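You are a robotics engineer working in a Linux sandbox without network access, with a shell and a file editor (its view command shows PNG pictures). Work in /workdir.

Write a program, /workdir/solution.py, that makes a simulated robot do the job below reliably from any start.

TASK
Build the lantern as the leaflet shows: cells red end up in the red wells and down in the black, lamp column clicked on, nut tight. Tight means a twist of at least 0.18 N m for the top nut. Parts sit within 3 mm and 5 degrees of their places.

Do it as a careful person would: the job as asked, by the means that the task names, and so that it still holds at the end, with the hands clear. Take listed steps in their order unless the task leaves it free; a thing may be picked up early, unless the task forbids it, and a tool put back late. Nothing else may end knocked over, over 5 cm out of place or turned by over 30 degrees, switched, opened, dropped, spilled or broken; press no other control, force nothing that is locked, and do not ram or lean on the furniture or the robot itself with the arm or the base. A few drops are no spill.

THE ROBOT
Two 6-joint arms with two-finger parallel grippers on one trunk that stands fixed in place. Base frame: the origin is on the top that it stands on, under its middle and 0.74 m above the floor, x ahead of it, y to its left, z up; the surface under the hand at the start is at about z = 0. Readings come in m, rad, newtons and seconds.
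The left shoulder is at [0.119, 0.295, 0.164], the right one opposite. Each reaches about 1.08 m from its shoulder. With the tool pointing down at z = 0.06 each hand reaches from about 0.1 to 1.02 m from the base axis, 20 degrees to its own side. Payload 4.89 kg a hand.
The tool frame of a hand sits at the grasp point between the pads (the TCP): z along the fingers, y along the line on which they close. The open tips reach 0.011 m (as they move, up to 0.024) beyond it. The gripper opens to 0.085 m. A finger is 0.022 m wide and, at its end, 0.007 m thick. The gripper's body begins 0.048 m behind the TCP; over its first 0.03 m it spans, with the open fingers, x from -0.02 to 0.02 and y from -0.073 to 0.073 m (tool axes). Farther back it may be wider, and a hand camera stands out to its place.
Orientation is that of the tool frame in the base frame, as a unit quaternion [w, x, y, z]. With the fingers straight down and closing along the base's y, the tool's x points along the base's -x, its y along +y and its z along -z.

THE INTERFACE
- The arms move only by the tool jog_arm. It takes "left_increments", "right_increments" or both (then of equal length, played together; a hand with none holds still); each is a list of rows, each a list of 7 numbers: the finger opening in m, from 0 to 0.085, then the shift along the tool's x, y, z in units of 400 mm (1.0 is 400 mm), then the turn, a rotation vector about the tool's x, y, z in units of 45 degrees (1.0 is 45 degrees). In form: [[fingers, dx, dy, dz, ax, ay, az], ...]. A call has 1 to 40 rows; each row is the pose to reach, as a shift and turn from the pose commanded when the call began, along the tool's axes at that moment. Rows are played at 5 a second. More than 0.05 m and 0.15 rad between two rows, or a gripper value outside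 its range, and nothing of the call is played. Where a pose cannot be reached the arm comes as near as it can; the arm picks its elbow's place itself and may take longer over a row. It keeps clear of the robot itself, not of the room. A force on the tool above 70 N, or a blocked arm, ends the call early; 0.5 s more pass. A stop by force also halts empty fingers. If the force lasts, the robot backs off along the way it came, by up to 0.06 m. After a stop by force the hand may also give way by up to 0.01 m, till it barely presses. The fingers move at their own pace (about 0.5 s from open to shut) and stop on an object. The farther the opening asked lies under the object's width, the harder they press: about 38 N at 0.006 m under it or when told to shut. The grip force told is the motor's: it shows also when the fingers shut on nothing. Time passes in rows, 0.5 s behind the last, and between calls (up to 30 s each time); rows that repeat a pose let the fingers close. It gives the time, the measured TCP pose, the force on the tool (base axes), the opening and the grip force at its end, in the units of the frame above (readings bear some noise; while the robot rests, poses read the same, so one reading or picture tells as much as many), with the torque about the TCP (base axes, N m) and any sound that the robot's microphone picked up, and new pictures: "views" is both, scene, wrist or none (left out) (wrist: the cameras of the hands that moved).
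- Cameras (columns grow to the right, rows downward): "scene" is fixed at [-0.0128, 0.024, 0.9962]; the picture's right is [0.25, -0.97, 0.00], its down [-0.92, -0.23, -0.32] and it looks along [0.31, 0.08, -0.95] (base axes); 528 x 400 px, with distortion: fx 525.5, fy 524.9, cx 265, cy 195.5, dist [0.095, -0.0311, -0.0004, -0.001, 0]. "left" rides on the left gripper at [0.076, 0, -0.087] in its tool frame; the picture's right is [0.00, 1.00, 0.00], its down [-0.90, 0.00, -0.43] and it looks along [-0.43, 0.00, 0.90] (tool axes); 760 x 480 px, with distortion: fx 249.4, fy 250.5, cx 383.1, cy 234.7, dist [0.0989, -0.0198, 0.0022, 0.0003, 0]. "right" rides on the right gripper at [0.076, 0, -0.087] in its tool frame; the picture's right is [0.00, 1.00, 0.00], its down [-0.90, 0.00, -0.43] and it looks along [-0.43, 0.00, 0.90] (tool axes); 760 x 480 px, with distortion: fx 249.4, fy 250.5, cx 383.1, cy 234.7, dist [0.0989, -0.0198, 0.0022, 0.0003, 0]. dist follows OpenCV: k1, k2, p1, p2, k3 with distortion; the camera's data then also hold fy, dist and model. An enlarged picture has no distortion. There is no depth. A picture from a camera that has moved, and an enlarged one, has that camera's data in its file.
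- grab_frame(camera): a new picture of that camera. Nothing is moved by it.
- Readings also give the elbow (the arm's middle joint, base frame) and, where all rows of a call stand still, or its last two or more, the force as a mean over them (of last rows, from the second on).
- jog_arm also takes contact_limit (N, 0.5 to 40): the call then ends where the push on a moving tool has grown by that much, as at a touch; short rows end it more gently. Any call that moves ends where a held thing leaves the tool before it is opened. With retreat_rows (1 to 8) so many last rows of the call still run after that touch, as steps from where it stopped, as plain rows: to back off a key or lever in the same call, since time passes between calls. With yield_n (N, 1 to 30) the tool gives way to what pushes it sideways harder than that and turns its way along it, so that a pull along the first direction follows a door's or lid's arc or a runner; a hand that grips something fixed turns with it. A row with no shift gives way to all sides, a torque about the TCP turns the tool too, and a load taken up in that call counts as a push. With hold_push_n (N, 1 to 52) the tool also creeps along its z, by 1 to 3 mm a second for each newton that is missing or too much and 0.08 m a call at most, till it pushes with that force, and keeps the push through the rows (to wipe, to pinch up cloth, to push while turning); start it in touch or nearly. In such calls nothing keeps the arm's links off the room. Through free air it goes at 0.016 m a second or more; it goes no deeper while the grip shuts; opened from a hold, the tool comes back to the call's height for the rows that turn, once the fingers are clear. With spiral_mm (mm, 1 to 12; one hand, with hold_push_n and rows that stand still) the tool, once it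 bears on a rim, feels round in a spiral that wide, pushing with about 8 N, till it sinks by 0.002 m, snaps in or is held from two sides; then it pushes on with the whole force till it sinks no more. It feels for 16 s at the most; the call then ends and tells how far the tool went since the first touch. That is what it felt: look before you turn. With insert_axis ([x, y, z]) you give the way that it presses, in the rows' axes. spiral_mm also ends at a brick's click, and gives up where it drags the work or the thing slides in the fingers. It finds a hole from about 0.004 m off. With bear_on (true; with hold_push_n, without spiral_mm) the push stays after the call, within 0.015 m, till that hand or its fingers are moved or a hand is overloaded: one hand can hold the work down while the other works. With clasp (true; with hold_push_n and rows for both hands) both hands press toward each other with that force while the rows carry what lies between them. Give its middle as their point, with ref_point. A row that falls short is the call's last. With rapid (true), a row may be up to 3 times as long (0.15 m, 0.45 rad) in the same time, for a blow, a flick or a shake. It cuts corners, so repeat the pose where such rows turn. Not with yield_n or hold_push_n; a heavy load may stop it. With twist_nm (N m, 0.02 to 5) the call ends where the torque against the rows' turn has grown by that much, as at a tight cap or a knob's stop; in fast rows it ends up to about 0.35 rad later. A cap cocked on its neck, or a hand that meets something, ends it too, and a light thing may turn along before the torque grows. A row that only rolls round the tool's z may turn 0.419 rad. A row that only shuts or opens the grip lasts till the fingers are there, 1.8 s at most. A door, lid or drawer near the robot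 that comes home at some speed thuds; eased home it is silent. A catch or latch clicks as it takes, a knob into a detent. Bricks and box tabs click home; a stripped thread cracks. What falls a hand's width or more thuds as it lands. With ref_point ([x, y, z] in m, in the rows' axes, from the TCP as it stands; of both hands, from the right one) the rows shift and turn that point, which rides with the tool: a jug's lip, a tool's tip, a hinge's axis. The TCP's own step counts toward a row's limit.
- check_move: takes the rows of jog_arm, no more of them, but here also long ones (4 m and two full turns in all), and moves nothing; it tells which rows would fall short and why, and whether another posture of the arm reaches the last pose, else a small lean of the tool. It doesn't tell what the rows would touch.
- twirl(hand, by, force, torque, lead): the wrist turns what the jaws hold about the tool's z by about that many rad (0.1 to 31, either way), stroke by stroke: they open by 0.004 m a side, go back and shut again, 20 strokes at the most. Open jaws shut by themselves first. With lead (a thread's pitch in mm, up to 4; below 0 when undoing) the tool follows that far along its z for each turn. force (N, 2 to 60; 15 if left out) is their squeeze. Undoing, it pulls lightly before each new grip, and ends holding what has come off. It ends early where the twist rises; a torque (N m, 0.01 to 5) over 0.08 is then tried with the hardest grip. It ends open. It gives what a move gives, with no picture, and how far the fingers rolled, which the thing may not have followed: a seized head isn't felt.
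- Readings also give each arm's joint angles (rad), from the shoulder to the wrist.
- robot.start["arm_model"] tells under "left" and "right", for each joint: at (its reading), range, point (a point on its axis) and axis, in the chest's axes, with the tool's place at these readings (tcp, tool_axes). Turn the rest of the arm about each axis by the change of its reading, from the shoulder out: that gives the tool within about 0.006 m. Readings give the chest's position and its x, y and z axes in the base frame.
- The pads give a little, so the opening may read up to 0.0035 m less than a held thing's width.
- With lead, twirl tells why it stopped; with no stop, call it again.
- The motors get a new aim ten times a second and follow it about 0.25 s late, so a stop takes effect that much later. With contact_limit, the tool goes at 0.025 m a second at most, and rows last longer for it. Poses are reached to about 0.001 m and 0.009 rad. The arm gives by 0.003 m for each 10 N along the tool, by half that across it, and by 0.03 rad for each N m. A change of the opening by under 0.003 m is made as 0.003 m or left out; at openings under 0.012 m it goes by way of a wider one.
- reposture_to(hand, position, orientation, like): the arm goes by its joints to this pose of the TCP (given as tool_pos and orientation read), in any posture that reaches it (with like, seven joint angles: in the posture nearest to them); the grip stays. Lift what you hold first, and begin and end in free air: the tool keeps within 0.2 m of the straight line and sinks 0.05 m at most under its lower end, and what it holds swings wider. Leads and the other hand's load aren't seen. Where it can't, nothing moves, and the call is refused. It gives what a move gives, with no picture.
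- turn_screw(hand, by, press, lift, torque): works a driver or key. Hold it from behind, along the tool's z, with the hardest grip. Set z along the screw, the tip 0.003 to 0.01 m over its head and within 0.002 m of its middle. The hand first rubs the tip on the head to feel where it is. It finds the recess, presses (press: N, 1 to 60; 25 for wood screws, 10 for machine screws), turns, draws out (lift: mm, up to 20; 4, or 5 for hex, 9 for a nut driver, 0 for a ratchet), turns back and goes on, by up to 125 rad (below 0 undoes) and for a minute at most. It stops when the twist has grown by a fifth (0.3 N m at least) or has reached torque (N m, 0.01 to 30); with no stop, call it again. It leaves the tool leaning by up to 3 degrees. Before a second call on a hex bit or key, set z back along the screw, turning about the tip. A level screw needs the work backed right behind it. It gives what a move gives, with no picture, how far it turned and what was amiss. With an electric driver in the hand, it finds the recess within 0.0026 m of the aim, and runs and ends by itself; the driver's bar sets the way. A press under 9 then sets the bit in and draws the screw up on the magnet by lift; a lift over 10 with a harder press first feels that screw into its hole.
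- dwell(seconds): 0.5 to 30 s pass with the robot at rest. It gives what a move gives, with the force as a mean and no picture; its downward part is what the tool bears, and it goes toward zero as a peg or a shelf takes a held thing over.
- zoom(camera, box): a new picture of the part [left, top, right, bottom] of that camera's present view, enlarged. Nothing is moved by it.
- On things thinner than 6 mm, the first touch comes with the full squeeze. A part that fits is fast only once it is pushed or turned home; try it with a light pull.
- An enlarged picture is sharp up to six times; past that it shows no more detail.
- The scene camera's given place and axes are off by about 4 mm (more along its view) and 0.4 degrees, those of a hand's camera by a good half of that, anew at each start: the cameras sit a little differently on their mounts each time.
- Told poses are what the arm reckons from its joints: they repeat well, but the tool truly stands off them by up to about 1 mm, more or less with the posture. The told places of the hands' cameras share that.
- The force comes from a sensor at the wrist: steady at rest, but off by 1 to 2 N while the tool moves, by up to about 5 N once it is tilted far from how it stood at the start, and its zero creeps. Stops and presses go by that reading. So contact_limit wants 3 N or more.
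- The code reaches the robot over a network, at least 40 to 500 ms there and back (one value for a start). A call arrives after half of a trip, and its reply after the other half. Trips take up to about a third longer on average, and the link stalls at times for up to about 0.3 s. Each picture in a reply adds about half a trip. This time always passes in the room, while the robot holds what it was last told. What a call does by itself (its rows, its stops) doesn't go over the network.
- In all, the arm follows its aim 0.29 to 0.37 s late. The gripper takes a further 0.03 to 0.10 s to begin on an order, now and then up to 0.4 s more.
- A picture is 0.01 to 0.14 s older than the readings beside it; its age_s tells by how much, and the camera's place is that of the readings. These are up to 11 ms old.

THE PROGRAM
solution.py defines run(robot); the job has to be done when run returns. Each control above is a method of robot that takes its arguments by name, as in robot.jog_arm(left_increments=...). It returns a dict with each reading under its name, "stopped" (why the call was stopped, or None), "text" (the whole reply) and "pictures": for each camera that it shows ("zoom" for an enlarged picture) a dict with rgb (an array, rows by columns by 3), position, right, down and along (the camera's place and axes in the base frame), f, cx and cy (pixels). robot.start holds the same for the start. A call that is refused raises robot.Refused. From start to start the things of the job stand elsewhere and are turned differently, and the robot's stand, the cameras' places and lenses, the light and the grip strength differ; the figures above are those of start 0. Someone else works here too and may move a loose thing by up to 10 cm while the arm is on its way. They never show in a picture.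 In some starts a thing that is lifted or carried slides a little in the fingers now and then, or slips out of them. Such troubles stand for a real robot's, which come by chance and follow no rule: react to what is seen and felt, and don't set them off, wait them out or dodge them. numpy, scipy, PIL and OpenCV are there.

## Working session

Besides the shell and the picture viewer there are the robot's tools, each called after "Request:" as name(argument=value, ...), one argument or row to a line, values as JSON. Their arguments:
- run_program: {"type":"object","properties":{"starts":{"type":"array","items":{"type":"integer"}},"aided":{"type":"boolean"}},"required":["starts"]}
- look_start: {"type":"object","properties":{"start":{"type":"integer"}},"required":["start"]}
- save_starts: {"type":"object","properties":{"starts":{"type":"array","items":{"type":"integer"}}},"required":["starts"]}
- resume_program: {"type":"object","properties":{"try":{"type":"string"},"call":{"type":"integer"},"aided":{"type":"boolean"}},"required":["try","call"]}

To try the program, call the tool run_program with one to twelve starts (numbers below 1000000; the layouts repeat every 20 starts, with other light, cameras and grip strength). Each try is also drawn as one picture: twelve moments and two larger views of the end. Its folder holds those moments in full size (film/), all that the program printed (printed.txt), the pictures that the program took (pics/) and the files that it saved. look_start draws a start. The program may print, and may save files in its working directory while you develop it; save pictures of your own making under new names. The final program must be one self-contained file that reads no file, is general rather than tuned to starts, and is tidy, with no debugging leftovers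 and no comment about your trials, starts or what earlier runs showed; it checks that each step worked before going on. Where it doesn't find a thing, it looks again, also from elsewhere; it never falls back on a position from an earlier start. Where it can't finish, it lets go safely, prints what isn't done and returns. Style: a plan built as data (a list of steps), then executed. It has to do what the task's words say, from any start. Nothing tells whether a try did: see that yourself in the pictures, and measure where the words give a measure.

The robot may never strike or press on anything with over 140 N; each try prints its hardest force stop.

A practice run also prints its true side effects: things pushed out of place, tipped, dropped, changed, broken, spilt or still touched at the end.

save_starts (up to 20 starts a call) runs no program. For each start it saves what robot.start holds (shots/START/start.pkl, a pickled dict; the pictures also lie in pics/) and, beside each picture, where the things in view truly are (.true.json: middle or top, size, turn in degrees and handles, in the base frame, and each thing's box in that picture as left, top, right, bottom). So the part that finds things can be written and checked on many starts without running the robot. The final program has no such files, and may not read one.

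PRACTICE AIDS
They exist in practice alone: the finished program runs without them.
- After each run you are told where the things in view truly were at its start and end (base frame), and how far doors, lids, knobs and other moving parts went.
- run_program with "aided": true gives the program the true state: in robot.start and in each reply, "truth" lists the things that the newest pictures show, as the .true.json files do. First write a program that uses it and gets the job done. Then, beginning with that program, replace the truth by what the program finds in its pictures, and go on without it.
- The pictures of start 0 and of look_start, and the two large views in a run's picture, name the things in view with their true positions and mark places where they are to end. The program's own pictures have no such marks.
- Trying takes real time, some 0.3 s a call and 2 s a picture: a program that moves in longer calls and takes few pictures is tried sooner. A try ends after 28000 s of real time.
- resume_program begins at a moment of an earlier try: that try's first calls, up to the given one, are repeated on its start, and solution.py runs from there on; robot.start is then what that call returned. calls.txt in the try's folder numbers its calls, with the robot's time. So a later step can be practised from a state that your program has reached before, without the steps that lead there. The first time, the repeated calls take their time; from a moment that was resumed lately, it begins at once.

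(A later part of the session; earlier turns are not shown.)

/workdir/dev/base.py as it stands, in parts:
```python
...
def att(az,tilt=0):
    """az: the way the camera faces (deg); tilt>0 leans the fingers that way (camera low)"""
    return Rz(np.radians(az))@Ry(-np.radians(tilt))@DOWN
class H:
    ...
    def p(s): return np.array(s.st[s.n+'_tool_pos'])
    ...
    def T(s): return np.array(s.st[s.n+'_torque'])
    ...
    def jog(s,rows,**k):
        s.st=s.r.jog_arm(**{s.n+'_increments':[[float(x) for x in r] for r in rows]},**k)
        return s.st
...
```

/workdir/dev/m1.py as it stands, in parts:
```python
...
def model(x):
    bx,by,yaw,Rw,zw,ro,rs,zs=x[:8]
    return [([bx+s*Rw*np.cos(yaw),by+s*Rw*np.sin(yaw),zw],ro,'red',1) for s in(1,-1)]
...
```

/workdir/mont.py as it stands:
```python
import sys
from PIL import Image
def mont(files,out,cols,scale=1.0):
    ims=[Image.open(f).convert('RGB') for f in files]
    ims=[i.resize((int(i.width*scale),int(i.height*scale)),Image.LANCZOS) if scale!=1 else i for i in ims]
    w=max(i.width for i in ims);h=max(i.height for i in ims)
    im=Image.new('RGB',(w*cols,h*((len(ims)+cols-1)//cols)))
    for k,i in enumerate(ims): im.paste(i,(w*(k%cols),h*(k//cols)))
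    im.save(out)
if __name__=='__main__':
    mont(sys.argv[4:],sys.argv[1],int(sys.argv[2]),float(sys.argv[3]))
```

View /workdir/m.png

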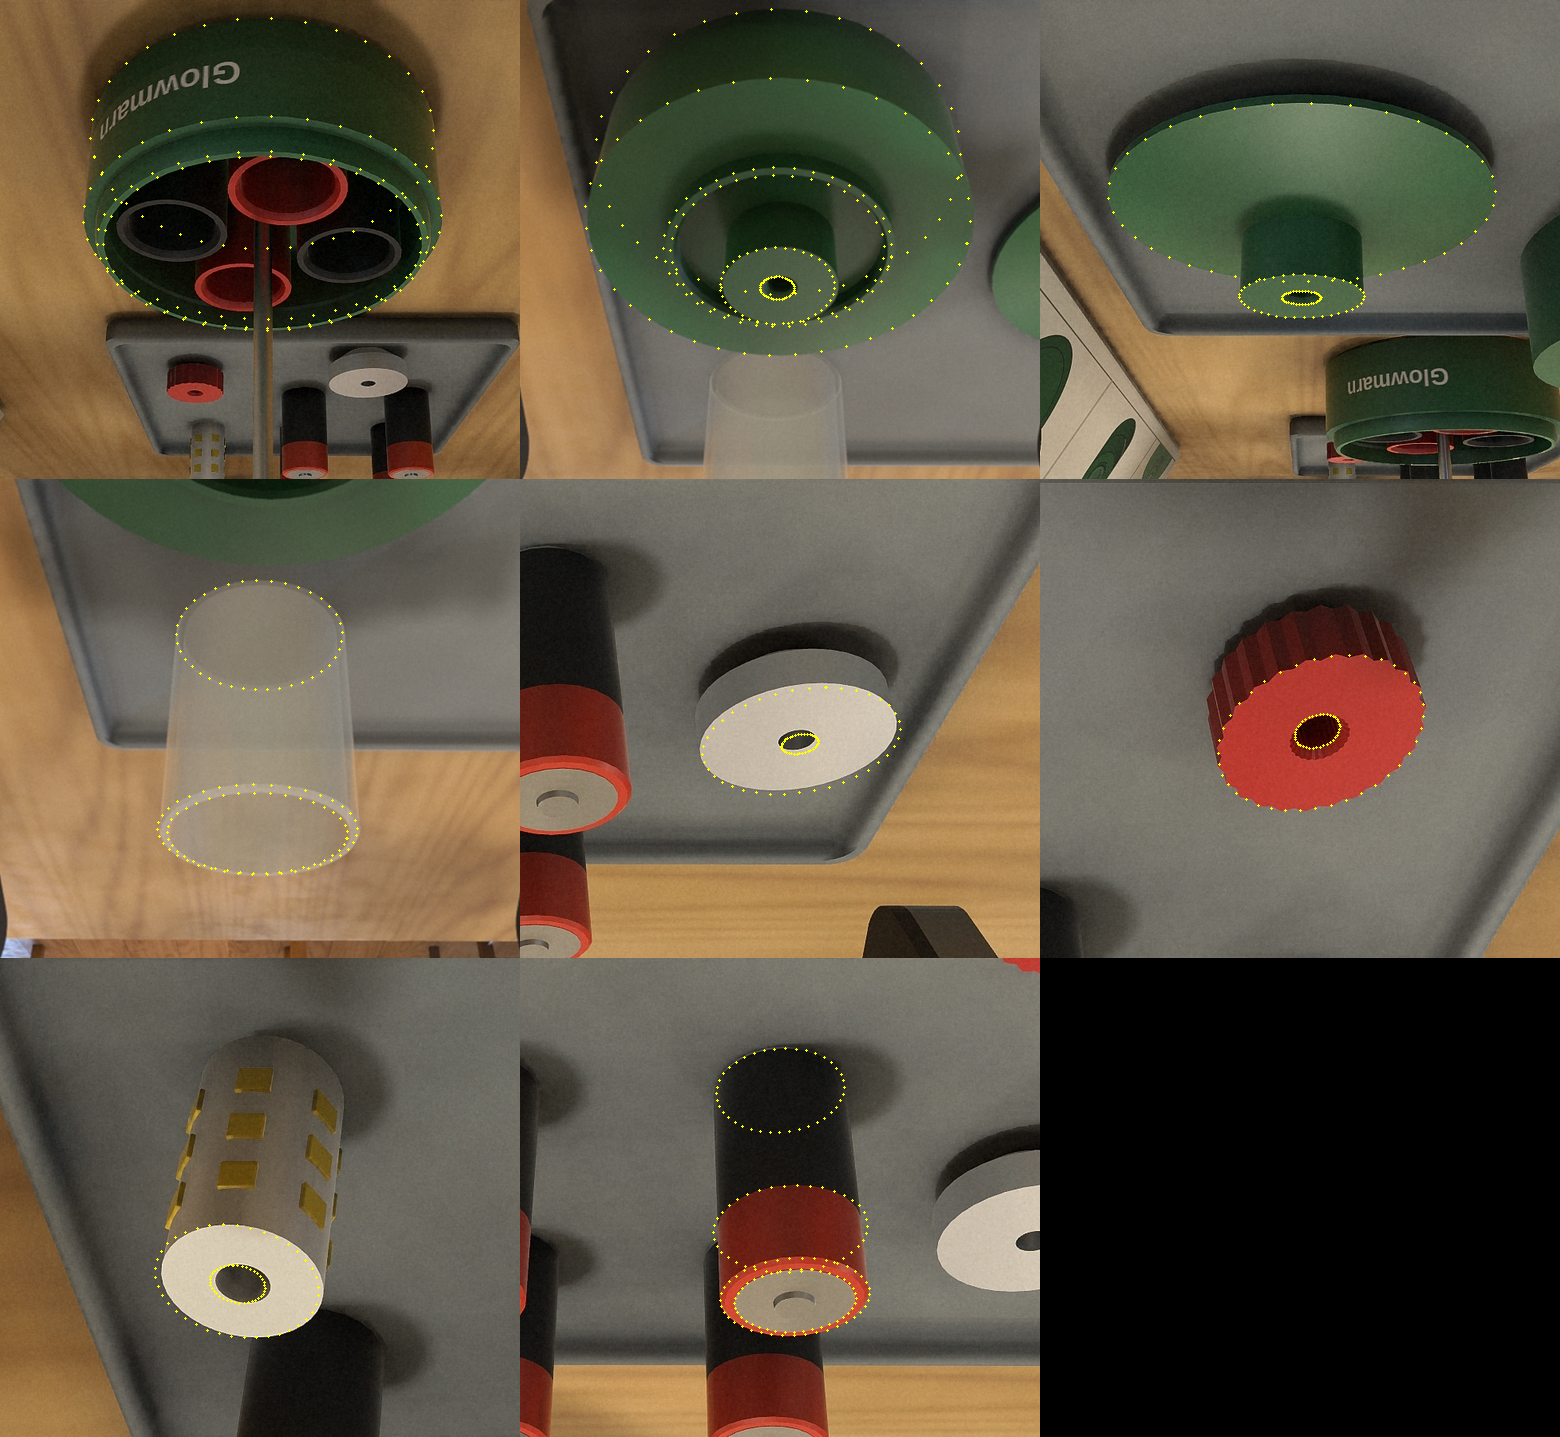

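```bash
cd /workdir
mkdir -p src; cat > src/10_geometry.py <<'E'
import itertools
from dataclasses import dataclass, field

import cv2
import numpy as np
from scipy.optimize import least_squares
from scipy.spatial.transform import Rotation

# ---------------------------------------------------------------- geometry

X, Y, UP = np.eye(3)
FINGERS_DOWN = np.diag([-1.0, 1.0, -1.0])
norm = np.linalg.norm


class Trouble(Exception):
    """A step did not work out; it may be tried again."""


def vec(*values):
    return np.array(values, float)


def unit(v):
    return v / norm(v, axis=-1, keepdims=True)


def turn(rotvec):
    return Rotation.from_rotvec(rotvec).as_matrix()


def rotvec_of(matrix):
    return Rotation.from_matrix(matrix).as_rotvec()


def turn_between(a, b):
    """The shortest turn that takes the unit vector a to b."""
    axis = np.cross(a, b)
    if norm(axis) < 1e-9:
        return np.eye(3) if a @ b > 0 else turn(np.pi * across(a)[0])
    return turn(unit(axis) * np.arctan2(norm(axis), a @ b))


def angle_between(a, b):
    return float(np.degrees(np.arctan2(norm(np.cross(a, b)), a @ b)))


def across(axis):
    """Two unit vectors at right angles to axis and to each other."""
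    first = unit(np.cross(Y if abs(axis[1]) < 0.8 else X, axis))
    return first, np.cross(axis, first)


def heading(degrees):
    return vec(np.cos(np.radians(degrees)), np.sin(np.radians(degrees)), 0)


def attitude(facing, lean=0.0):
    """Fingers down, camera facing the given bearing; a lean swings the fingers that way (degrees)."""
    return turn(UP * np.radians(facing)) @ turn(-Y * np.radians(lean)) @ FINGERS_DOWN


@dataclass
class Pose:
    p: np.ndarray
    R: np.ndarray

    def shifted(self, by):
        return Pose(self.p + by, self.R)

    def to_base(self, points):
        return points @ self.R.T + self.p

    def to_local(self, points):
        return (points - self.p) @ self.R

    def turned(self, matrix, about):
        return Pose(about + matrix @ (self.p - about), matrix @ self.R)


E
cat > src/20_space.py <<'E'
# ---------------------------------------------------------------- the arms' shape and the room around them

UPPER_ARM, FOREARM, WRIST_LINK, HAND_LENGTH = 0.425, 0.392, 0.100, 0.242
SHOULDER_OFFSET, ELBOW_OFFSET, WRIST_OFFSET = 0.138, 0.007, 0.134
JOINTS = [0, 1, 3, 4, 5, 6]
LINK_MARGIN = 0.008
WIDE_OPEN = 0.085


def tip_reach(gap):
    """How far the finger tips stand beyond the TCP at this opening."""
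    return np.sqrt(0.057 ** 2 - (gap / 2 - 0.005) ** 2) - 0.0325


def hand_balls(gap):
    """The gripper with its camera as balls (x, y, z, radius) in the tool frame."""
    tip, half = tip_reach(gap), gap / 2
    balls = [(0, 0, -0.115, 0.039), (0.079, 0, -0.099, 0.020), (0.052, 0, -0.115, 0.010), (-0.039, 0, -0.101, 0.025)]
    for s in (-1, 1):
        balls += [(0, s * 0.016, -0.070, 0.022), (0, s * 0.052, -0.070, 0.022),
                  (0, s * (0.036 + half / 2), tip - 0.070, 0.019), (0, s * (half + 0.016), tip - 0.051, 0.016)]
        balls += [(x, s * (half + 0.004), tip - back, 0.0045) for x in (-0.007, 0, 0.007) for back in (0.004, 0.013)]
        balls += [(x, s * (half + 0.006), tip - back, 0.007) for x in (-0.005, 0.005) for back in (0.022, 0.033)]
    return np.array(balls)


class Kinematics:
    """Closed-form kinematics of one arm, elbow up. All methods work on arrays of postures."""

    def __init__(self, model, chest):
        self.side = np.sign(model["axis"][0][2])
        self.root = vec(*chest) + model["point"][0]
        self.limits = np.array(model["range"])[JOINTS] + [0.05, -0.05]
        self.limits[2, 0], self.limits[4] = 0.3, (0.3, np.pi - 0.3)

    def _axes(self, first_joint):
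        c, s = np.cos(self.side * first_joint), np.sin(self.side * first_joint)
        return np.stack([c, s, 0 * c], -1), self.side * np.stack([-s, c, 0 * c], -1)

    def _chain(self, q):
        ahead, inward = self._axes(q[:, 0])

        def pitched(angle):
            return np.sin(angle)[:, None] * ahead + np.cos(angle)[:, None] * UP

        pitch = q[:, 1] + q[:, 2] - q[:, 3] + np.pi / 2
        upper, fore, link = pitched(q[:, 1]), pitched(q[:, 1] + q[:, 2]), pitched(pitch)
        z = np.cos(q[:, 4:5]) * inward + np.sin(q[:, 4:5]) * pitched(pitch + np.pi / 2)
        x = -np.cos(q[:, 5:]) * link - np.sin(self.side * q[:, 5:]) * np.cross(z, link)
        wrist = self.root + UPPER_ARM * upper + FOREARM * fore + WRIST_OFFSET * inward + WRIST_LINK * link
        return inward, upper, fore, link, wrist, np.stack([x, np.cross(z, x), z], -1)

    def forward(self, q):
        *_, wrist, R = self._chain(q)
        return wrist + HAND_LENGTH * R[:, :, 2], R

    def inverse(self, p, R):
        """The postures for these poses, NaN where one is out of reach or of the joints' ranges."""
        x, z = R[:, :, 0], R[:, :, 2]
        wrist = p - HAND_LENGTH * z - self.root
        with np.errstate(invalid="ignore", divide="ignore"):
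            first = self.side * np.arctan2(wrist[:, 1], wrist[:, 0]) - np.arcsin(WRIST_OFFSET / norm(wrist[:, :2], axis=1))
            ahead, inward = self._axes(first)
            pitch = (np.arctan2((z * ahead).sum(1), z[:, 2]) - np.pi / 2 + np.pi / 2) % (2 * np.pi) - np.pi / 2
            link = np.sin(pitch)[:, None] * ahead + np.cos(pitch)[:, None] * UP
            out, high = ((wrist - WRIST_LINK * link) * ahead).sum(1), wrist[:, 2] - WRIST_LINK * link[:, 2]
            elbow = np.arccos((out ** 2 + high ** 2 - UPPER_ARM ** 2 - FOREARM ** 2) / (2 * UPPER_ARM * FOREARM))
            lift = np.arctan2(out, high) - np.arctan2(FOREARM * np.sin(elbow), UPPER_ARM + FOREARM * np.cos(elbow))
            roll = self.side * np.arctan2(-(x * np.cross(z, link)).sum(1), -(x * link).sum(1))
            bend = np.arccos((z * inward).sum(1))
        q = np.stack([first, lift, elbow, lift + elbow - pitch + np.pi / 2, bend, roll], -1)
        q[~((q >= self.limits[:, 0]) & (q <= self.limits[:, 1])).all(1)] = np.nan
        return q

    def balls(self, q, hand):
        """Balls that cover the arm: those of base and upper arm, of the forearm, and of wrist and hand."""
        inward, upper, fore, link, wrist, R = self._chain(q)

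        def row(start, way, places, radius):
            centres = start[:, None] + way[:, None] * np.array(places)[:, None]
            return np.concatenate([centres, np.full(centres.shape[:2] + (1,), radius + LINK_MARGIN)], -1)

        root = np.broadcast_to(self.root, upper.shape)
        elbow = root + UPPER_ARM * upper
        trunk = [row(root, 0 * upper + UP, [-0.085, -0.03, 0.015], 0.062), row(root, inward, [0.08, 0.15], 0.062),
                 row(root + SHOULDER_OFFSET * inward, upper, np.arange(0.08, 0.4, 0.05), 0.052),
                 row(elbow, inward, [0.01, 0.08, 0.15], 0.060)]
        forearm = [row(elbow + ELBOW_OFFSET * inward, fore, np.arange(0.08, 0.38, 0.048), 0.042)]
        held = np.concatenate([np.einsum("nij,mj->nmi", R, hand[:, :3] + HAND_LENGTH * UP) + wrist[:, None],
                               np.broadcast_to(hand[:, 3:], (len(q), len(hand), 1))], -1)
        end = [row(elbow + FOREARM * fore, inward, [-0.01, 0.04, 0.09], 0.042), row(wrist, link, [-0.12, -0.08, -0.04], 0.042),
               row(wrist, R[:, :, 2], [-0.02, 0.02, 0.06, 0.095], 0.040), held]
        return [np.concatenate(group, 1) for group in (trunk, forearm, end)]


def ball_gaps(a, b):
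    """The least gap between two sets of balls, for each posture."""
    square = (a[..., :3] ** 2).sum(-1)[:, :, None] + (b[..., :3] ** 2).sum(-1)[:, None] - 2 * a[..., :3] @ b[..., :3].swapaxes(1, 2)
    return (np.sqrt(np.maximum(square, 0)) - a[:, :, None, 3] - b[:, None, :, 3]).min((1, 2))


MAST = np.array([(*(vec(-0.015, 0, 0.1) + t * vec(-0.135, 0, 0.65)), 0.026) for t in np.linspace(0, 1.2, 30)]
                + [(-0.02, 0, 0.04, 0.062), (0.045, 0, 0.1, 0.035), (-0.11, 0, 0.92, 0.07)])


@dataclass
class Room:
    """What the arms keep clear of: the top, upright cylinders (x, y, radius, height), balls, and the leaflet's faces."""
    posts: np.ndarray
    balls: np.ndarray
    faces: np.ndarray

    def gaps(self, balls):
        centres, radii = balls[..., :3], balls[..., 3]
        free = centres[..., 2]
        for x, y, radius, height in self.posts:
            aside, above = np.hypot(centres[..., 0] - x, centres[..., 1] - y) - radius, centres[..., 2] - height
            free = np.minimum(free, np.hypot(np.maximum(aside, 0), np.maximum(above, 0)) + np.minimum(np.maximum(aside, above), 0))
        if len(self.faces):
            free = np.minimum(free, (centres @ self.faces[:, :3].T - self.faces[:, 3]).max(-1))
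        return np.minimum((free - radii).min(1), ball_gaps(balls, self.balls[None]))


E
cat > dev/t2.py <<'E'
exec(open('src/10_geometry.py').read());exec(open('src/20_space.py').read())
import pickle
np.set_printoptions(precision=4,suppress=True,linewidth=200)
D=pickle.load(open('runs/005_start15/D.pkl','rb'));st=pickle.load(open('shots/15/start.pkl','rb'))
K={h:Kinematics(st['arm_model'][h],st['chest position']) for h in('left','right')}
for d in D[::3]:
    k=K[d['hand']];q=d['q'][JOINTS][None];p,R=k.forward(q)
    print(d['hand'],p[0]-d['p'],rotvec_of(R[0].T@d['R']),k.inverse(d['p'][None],d['R'][None])[0]-q[0])
print([b.shape for b in k.balls(q,hand_balls(0.03))])
E
python3 dev/t2.py
cat > dev/e3.py <<'E'
import builtins,io
LOG=open('log.txt','w')
def print(*a): builtins.print(*a,file=LOG,flush=True)
def run(robot):
    h=H(robot,'right')
    cp,cR=h.p,h.R
    def cmd(p,R,n,hold=0,**k):
        nonlocal cp,cR
        d=cR.T@(p-cp);w=Ro.from_matrix(cR.T@R).as_rotvec()
        rows=[[0.085,*(d*i/n/0.4),*(w*i/n/(np.pi/4))] for i in range(1,n+1)];rows+=[rows[-1]]*hold
        t=h.st['t'];r=h.jog(rows,**k);cp,cR=np.array(p),R
        print('d',d*1000,'err',(h.p-cp)*1000,Ro.from_matrix(h.R@cR.T).as_rotvec()*1000,'F',h.F,'dt',round(r['t']-t,2),r['stopped'])
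        return r
    cmd(cp+[0,0,0.04],cR,2)
    cmd(np.array([0.35,-0.1,0.3]),att(60,25),12)
    for i in range(2): cmd(cp,cR,1)
    for d in [(0.3,0,0),(0.3,0,0),(0.3,0,0),(-0.3,0,0),(-0.3,0,0),(-0.3,0,0),(0,0.5,0),(0,0.5,0),(0,-0.5,0),(0,-0.5,0),(0,0,-10),(0,0,-10),(0,0,-10),(0,0,10),(0,0,-5),(20,0,0),(-20,0,0),(0,0,-5),(0,0,-5)]:
        cmd(cp+np.array(d)/1000,cR,2)
    cmd(np.array([0.42,-0.1,0.3]),att(0),12)
    cmd(np.array([0.44,-0.13,0.08]),att(0),12)
    r=robot.jog_arm(right_increments=[[0.0,0,0,0,0,0,0]]*2);h.st=r;print(r['text'])
    rows=[[0.0,0,0,0.002*i/0.4,0,0,0] for i in range(1,40)]
    r=h.jog(rows,contact_limit=4);print(r['text'],r['stopped'])
    r=robot.dwell(seconds=0.5);print(r['text'])
    r=h.jog([[0,0,0,0.001/0.4,0,0,0]]*3);print(h.p,h.F)
    r=h.jog([[0,0,0,0.002/0.4,0,0,0]]*3);print(h.p,h.F)
    r=h.jog([[0,0,0,0,0,0,0]]*3,hold_push_n=20);print(r['text'])
    r=h.jog([[0,0,0,0,0,0,0]]*3);print(h.p,h.F)
    r=h.jog([[0,0,0,-0.02/0.4,0,0,0]]*3);print(h.p,h.F)
    r=robot.check_move(right_increments=[[0,0,0,-0.2/0.4,0,0,0],[0,1,0,-0.2/0.4,0,0,0],[0,1.3,0,-0.2/0.4,0,0,0]]);print({k:v for k,v in r.items()})
    r=robot.grab_frame(camera='right');print(r.keys(),r['text'])
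E
cat dev/base.py dev/e3.py > solution.py
```

```text
right [-0.0005 -0.0001 -0.001 ] [-0.0013 -0.0015  0.    ] [-0.0005 -0.0008 -0.0015 -0.0002 -0.0002 -0.0005]
right [-0.0001  0.0001 -0.0007] [ 0.0019 -0.001   0.0012] [-0.0003 -0.0017  0.0001  0.0005  0.      0.0014]
right [-0.0004  0.0003  0.    ] [ 0.0002 -0.0007 -0.    ] [-0.0008 -0.0002  0.0003  0.0005  0.0006 -0.0008]
right [-0.0001 -0.0002 -0.0002] [0.0003 0.0002 0.0003] [ 0.0001  0.0005 -0.0012 -0.0011  0.0001  0.0004]
left [ 0.0006 -0.0001  0.0002] [-0.0016  0.0001  0.002 ] [ 0.0011 -0.0001  0.0004 -0.0008  0.0011 -0.0009]
left [-0.     -0.0002  0.0008] [0.004  0.0012 0.0011] [-0.0011  0.0018 -0.0008 -0.0033 -0.0015 -0.0031]
left [-0.0004  0.0003 -0.0004] [ 0.0016 -0.0005 -0.003 ] [-0.0006  0.0002 -0.0007  0.0009 -0.0008  0.0024]
left [-0.0001  0.0002  0.0002] [-0.      0.0006 -0.0002] [-0.0001  0.0008 -0.0004 -0.     -0.0004  0.0001]
right [-0.     -0.0002  0.0002] [-0.0017  0.0013  0.0007] [nan nan nan nan nan nan]
right [ 0.0005 -0.0001 -0.    ] [-0.0002  0.0017 -0.0007] [nan nan nan nan nan nan]
right [-0.     -0.0006 -0.0003] [-0.0001 -0.0011  0.0003] [ 0.0004  0.0017 -0.0035 -0.0027 -0.0008  0.0003]
[(1, 15, 4), (1, 7, 4), (1, 42, 4)]
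```

Request:
run_program(
  starts=[15],
  aided=true,
)

```text
start 15: the program ran to its end; ended at 53 s after 35 calls; force stops 0; side effects: none; picture: runs/006_start15/film.png
truly, at the start (base frame, m): lantern base middle [0.344, -0.032, 0.091], turned 31.0 degrees; lantern cell middle [0.26, 0.235, 0.031], turned -180.0 degrees; lantern cell middle [0.26, 0.175, 0.031], turned -180.0 degrees; lantern cell middle [0.32, 0.235, 0.031], turned -180.0 degrees; lantern cell middle [0.32, 0.175, 0.031], turned -180.0 degrees; cell cover middle [0.287, -0.192, 0.032], turned 180.0 degrees; reflector cone middle [0.29, 0.12, 0.014], turned -180.0 degrees; lantern globe middle [0.285, -0.315, 0.044], turned 180.0 degrees; lantern hood middle [0.411, -0.23, 0.022], turned 180.0 degrees; lamp column middle [0.38, 0.235, 0.026], turned -180.0 degrees; top nut middle [0.38, 0.135, 0.014], turned -180.0 degrees; lantern leaflet middle [0.596, -0.002, 0.133], turned -92.0 degrees; blue shorts middle [0.421, 0.491, 0.034], its own corners (two of the hem, then the upper outer ends) [[0.431, 0.537, 0.001], [0.302, 0.528, 0.001], [0.303, 0.424, 0.005], [0.451, 0.398, 0.002]], the middle of its top edge [0.345, 0.471, 0.001], 18% lying open; globe tray middle [0.345, -0.25, 0.007], turned -90.0 degrees; cell tray middle [0.32, 0.18, 0.007], turned -90.0 degrees
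truly, at the end (base frame, m): lantern base middle [0.344, -0.032, 0.091], turned 31.0 degrees; lantern cell middle [0.26, 0.235, 0.031], turned -180.0 degrees; lantern cell middle [0.26, 0.175, 0.031], turned -180.0 degrees; lantern cell middle [0.32, 0.235, 0.031], turned -180.0 degrees; lantern cell middle [0.32, 0.175, 0.031], turned -180.0 degrees; cell cover middle [0.287, -0.192, 0.032], turned 180.0 degrees; reflector cone middle [0.29, 0.12, 0.014], turned -180.0 degrees; lantern globe middle [0.285, -0.315, 0.044], turned -180.0 degrees; lantern hood middle [0.411, -0.23, 0.022], turned -180.0 degrees; lamp column middle [0.38, 0.235, 0.026], turned -180.0 degrees; top nut middle [0.38, 0.135, 0.014], turned -180.0 degrees; globe tray middle [0.345, -0.25, 0.007], turned -90.0 degrees; lantern leaflet middle [0.596, -0.002, 0.133], turned -92.0 degrees; cell tray middle [0.32, 0.18, 0.007], turned -90.0 degrees; blue shorts middle [0.421, 0.491, 0.034], its own corners (two of the hem, then the upper outer ends) [[0.431, 0.537, 0.001], [0.302, 0.528, 0.001], [0.303, 0.424, 0.005], [0.451, 0.398, 0.002]], the middle of its top edge [0.345, 0.471, 0.001], 18% lying open
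```

```bash
cd /workdir; grep -v '^left_\|^chest\|elbow\|joint ang' runs/006_start15/log.txt | cut -c1-700
```

```text
d [  0.       0.08   -39.9999] err [-0.5 -0.2 -0.6] [0. 0. 0.] F [ 0.4 -0.1 -0.5] dt 1.2 None
d [200.       9.8698  65.1199] err [-0.2  0.1  0. ] [-0.3789 -3.9808 -0.5596] F [-0.2 -0.5  0.8] dt 3.2 None
d [0. 0. 0.] err [ 0.1  0.1 -0.1] [ 0.4944 -0.7209 -2.6355] F [-0.4 -0.4  0.9] dt 1.1 None
d [0. 0. 0.] err [ 0.   0.1 -0.1] [ 0.4944 -0.7209 -2.6355] F [-0.5 -0.5  0.6] dt 1.0 None
d [-0.1359 -0.2598  0.0634] err [-0.3  0.1 -0.1] [ 0.4944 -0.7209 -2.6355] F [-0.4 -0.6  0.7] dt 1.3 None
d [-0.1359 -0.2598  0.0634] err [-0.6  0.1 -0.1] [ 0.4944 -0.7209 -2.6355] F [-0.5 -0.3  0.8] dt 1.3 None
d [-0.1359 -0.2598  0.0634] err [ 0.4  0.  -0.1] [ 0.4944 -0.7209 -2.6355] F [-0.4 -0.8  1. ] dt 1.2 None
d [ 0.1359  0.2598 -0.0634] err [ 0.7  0.  -0.1] [ 0.4944 -0.7209 -2.6355] F [-0.5 -0.7  1. ] dt 1.3 None
d [ 0.1359  0.2598 -0.0634] err [-0.2 -0.1 -0.2] [ 0.4944 -0.7209 -2.6355] F [-0.8 -0.7  0.8] dt 1.2 None
d [ 0.1359  0.2598 -0.0634] err [ 0.2 -0.1 -0.2] [ 0.4944 -0.7209 -2.6355] F [-0.7 -0.5  0.6] dt 1.3 None
d [-0.3924  0.25    0.183 ] err [ 0.1 -0.6 -0.2] [ 0.4944 -0.7209 -2.6355] F [-0.9 -0.4  0.7] dt 1.3 None
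d [-0.3924  0.25    0.183 ] err [ 0.2  0.  -0.3] [ 0.4944 -0.7209 -2.6355] F [-0.6 -0.6  0.8] dt 1.2 None
d [ 0.3924 -0.25   -0.183 ] err [ 0.2  0.5 -0.3] [ 0.4944 -0.7209 -2.6355] F [-0.6 -0.7  0.8] dt 1.3 None
d [ 0.3924 -0.25   -0.183 ] err [ 0.1  0.  -0.5] [ 0.4944 -0.7209 -2.6355] F [-0.8 -0.4  0.8] dt 1.2 None
d [4.2262 0.     9.0631] err [ 0.   0.  -0.4] [ 0.4944 -0.7209 -2.6355] F [-0.6 -0.4  1.1] dt 1.3 None
d [4.2262 0.     9.0631] err [0.2 0.  0.1] [ 0.4944 -0.7209 -2.6355] F [-0.8 -0.5  0.8] dt 1.3 None
d [4.2262 0.     9.0631] err [ 0.3  0.1 -0.1] [ 0.4944 -0.7209 -2.6355] F [-0.8 -0.5  0.9] dt 1.2 None
d [-4.2262  0.     -9.0631] err [ 0.3  0.  -0.2] [ 0.4944 -0.7209 -2.6355] F [-0.9 -0.4  0.4] dt 1.3 None
d [2.1131 0.     4.5315] err [0.3 0.2 0. ] [ 0.4944 -0.7209 -2.6355] F [-0.9 -0.8  0.8] dt 1.3 None
d [ -9.0631 -17.3205   4.2262] err [ 0.2 -0.5  0. ] [ 0.4944 -0.7209 -2.6355] F [-0.8 -0.6  0.2] dt 1.2 None
d [ 9.0631 17.3205 -4.2262] err [ 0.1 -0.2 -0.3] [-1.1968 -1.6974 -3.0107] F [-0.5 -0.5  0.7] dt 1.3 None
d [2.1131 0.     4.5315] err [ 0.2 -0.1 -0.7] [ 0.4944 -0.7209 -2.6355] F [-0.4 -0.7  0.8] dt 1.2 None
d [2.1131 0.     4.5315] err [ 0.2 -0.3  0.1] [ 0.4944 -0.7209 -2.6355] F [-0.5 -0.6  0.7] dt 1.3 None
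d [-46.5124 -60.6218 -16.9291] err [ 0.2 -0.1 -0.7] [ 2.  2. -4.] F [-0.1 -0.1 -0.2] dt 3.3 None
d [-20. -30. 220.] err [ 0.1 -0.6 -0.6] [ 2.  2. -2.] F [-0.4 -0.1  0.4] dt 3.2 None
t: 38.7
right_tool_pos: [0.44, -0.1305, 0.0795]
right_orientation: [0.0, 0.001, 1.0, 0.001]
right_contact_force: [-0.1, 0.0, 0.2]
right_mean force: [-0.25, -0.1, 0.17]
right_torque: [0.02, -0.02, 0.01]
right_finger_gap: 0.0
right_grasp_force: 24.2
right joints allow a turn about the tool's z of: [2.618, -3.316]
t: 44.1
right_tool_pos: [0.4401, -0.1302, 0.0378]
right_orientation: [0.0, 0.001, 1.0, 0.001]
right_contact_force: [-0.3, -0.1, 0.8]
right_torque: [0.02, -0.03, 0.01]
right_finger_gap: 0.0
right_grasp_force: 24.1
right joints allow a turn about the tool's z of: [2.618, -3.316]
stopped in row 23 (right hand): the force on the tool changed by as much as was asked; the commanded pose now lies on the row's line, as far along as the tool got stopped in row 23 (right hand): the force on the tool changed by as much as was asked; the commanded pose now lies on the row's line, as far along as the tool got
t: 45.4
right_tool_pos: [0.4401, -0.1302, 0.0378]
right_orientation: [0.0, 0.001, 1.0, 0.001]
right_contact_force: [0.0, -0.1, 0.3]
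right_mean force: [-0.01, -0.01, 0.53]
right_torque: [0.02, 0.0, 0.01]
right_finger_gap: 0.0
right_grasp_force: 23.8
[ 0.4401 -0.1302  0.0377] [-0.6 -0.3  3.1]
[ 0.4401 -0.1302  0.0377] [-2.3 -1.   8.6]
t: 49.8
right_tool_pos: [0.4401, -0.1302, 0.0376]
right_orientation: [0.0, 0.001, 1.0, 0.002]
right_contact_force: [-5.1, -2.4, 19.2]
right_mean force: [-4.72, -2.31, 17.45]
right_torque: [0.0, 0.12, 0.0]
right_finger_gap: 0.0
right_grasp_force: 24.2
right joints allow a turn about the tool's z of: [2.618, -3.316]
[ 0.4401 -0.1302  0.0376] [-4.9 -2.5 19.4]
[ 0.4402 -0.1302  0.0503] [-0.2  0.   0.2]
{'stopped': None, 'text': 'every row is in reach', 'every row is in reach': '', 'truth': [{'name': 'lantern base', 'centre': [0.344, -0.032, 0.091], 'size': [0.112, 0.112, 0.181], 'yaw': 31.0, 'tilt': 0, 'foot_top_z': [0.0, 0.181]}, {'name': 'lantern cell', 'centre': [0.26, 0.235, 0.031], 'size': [0.026, 0.026, 0.05], 'yaw': -180.0, 'tilt': 0, 'foot_top_z': [0.006, 0.056]}, {'name': 'lantern cell', 'centre': [0.26, 0.175, 0.031], 'size': [0.026, 0.026, 0.05], 'yaw': -180.0, 'tilt': 0, 'foot_top_z': [0.006, 0.056]}, {'name': 'lantern cell', 'centre': [0.32, 0.235, 0.031], 'size': [0.026, 0.026, 0.05], 'yaw': -180.0, 'tilt': 0, 'foot_top_z': [0.006, 0.056]}, {'name': 'lantern cell', 'centre': 
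dict_keys(['stopped', 'text', 'taken', 'truth', 'pictures']) taken
```

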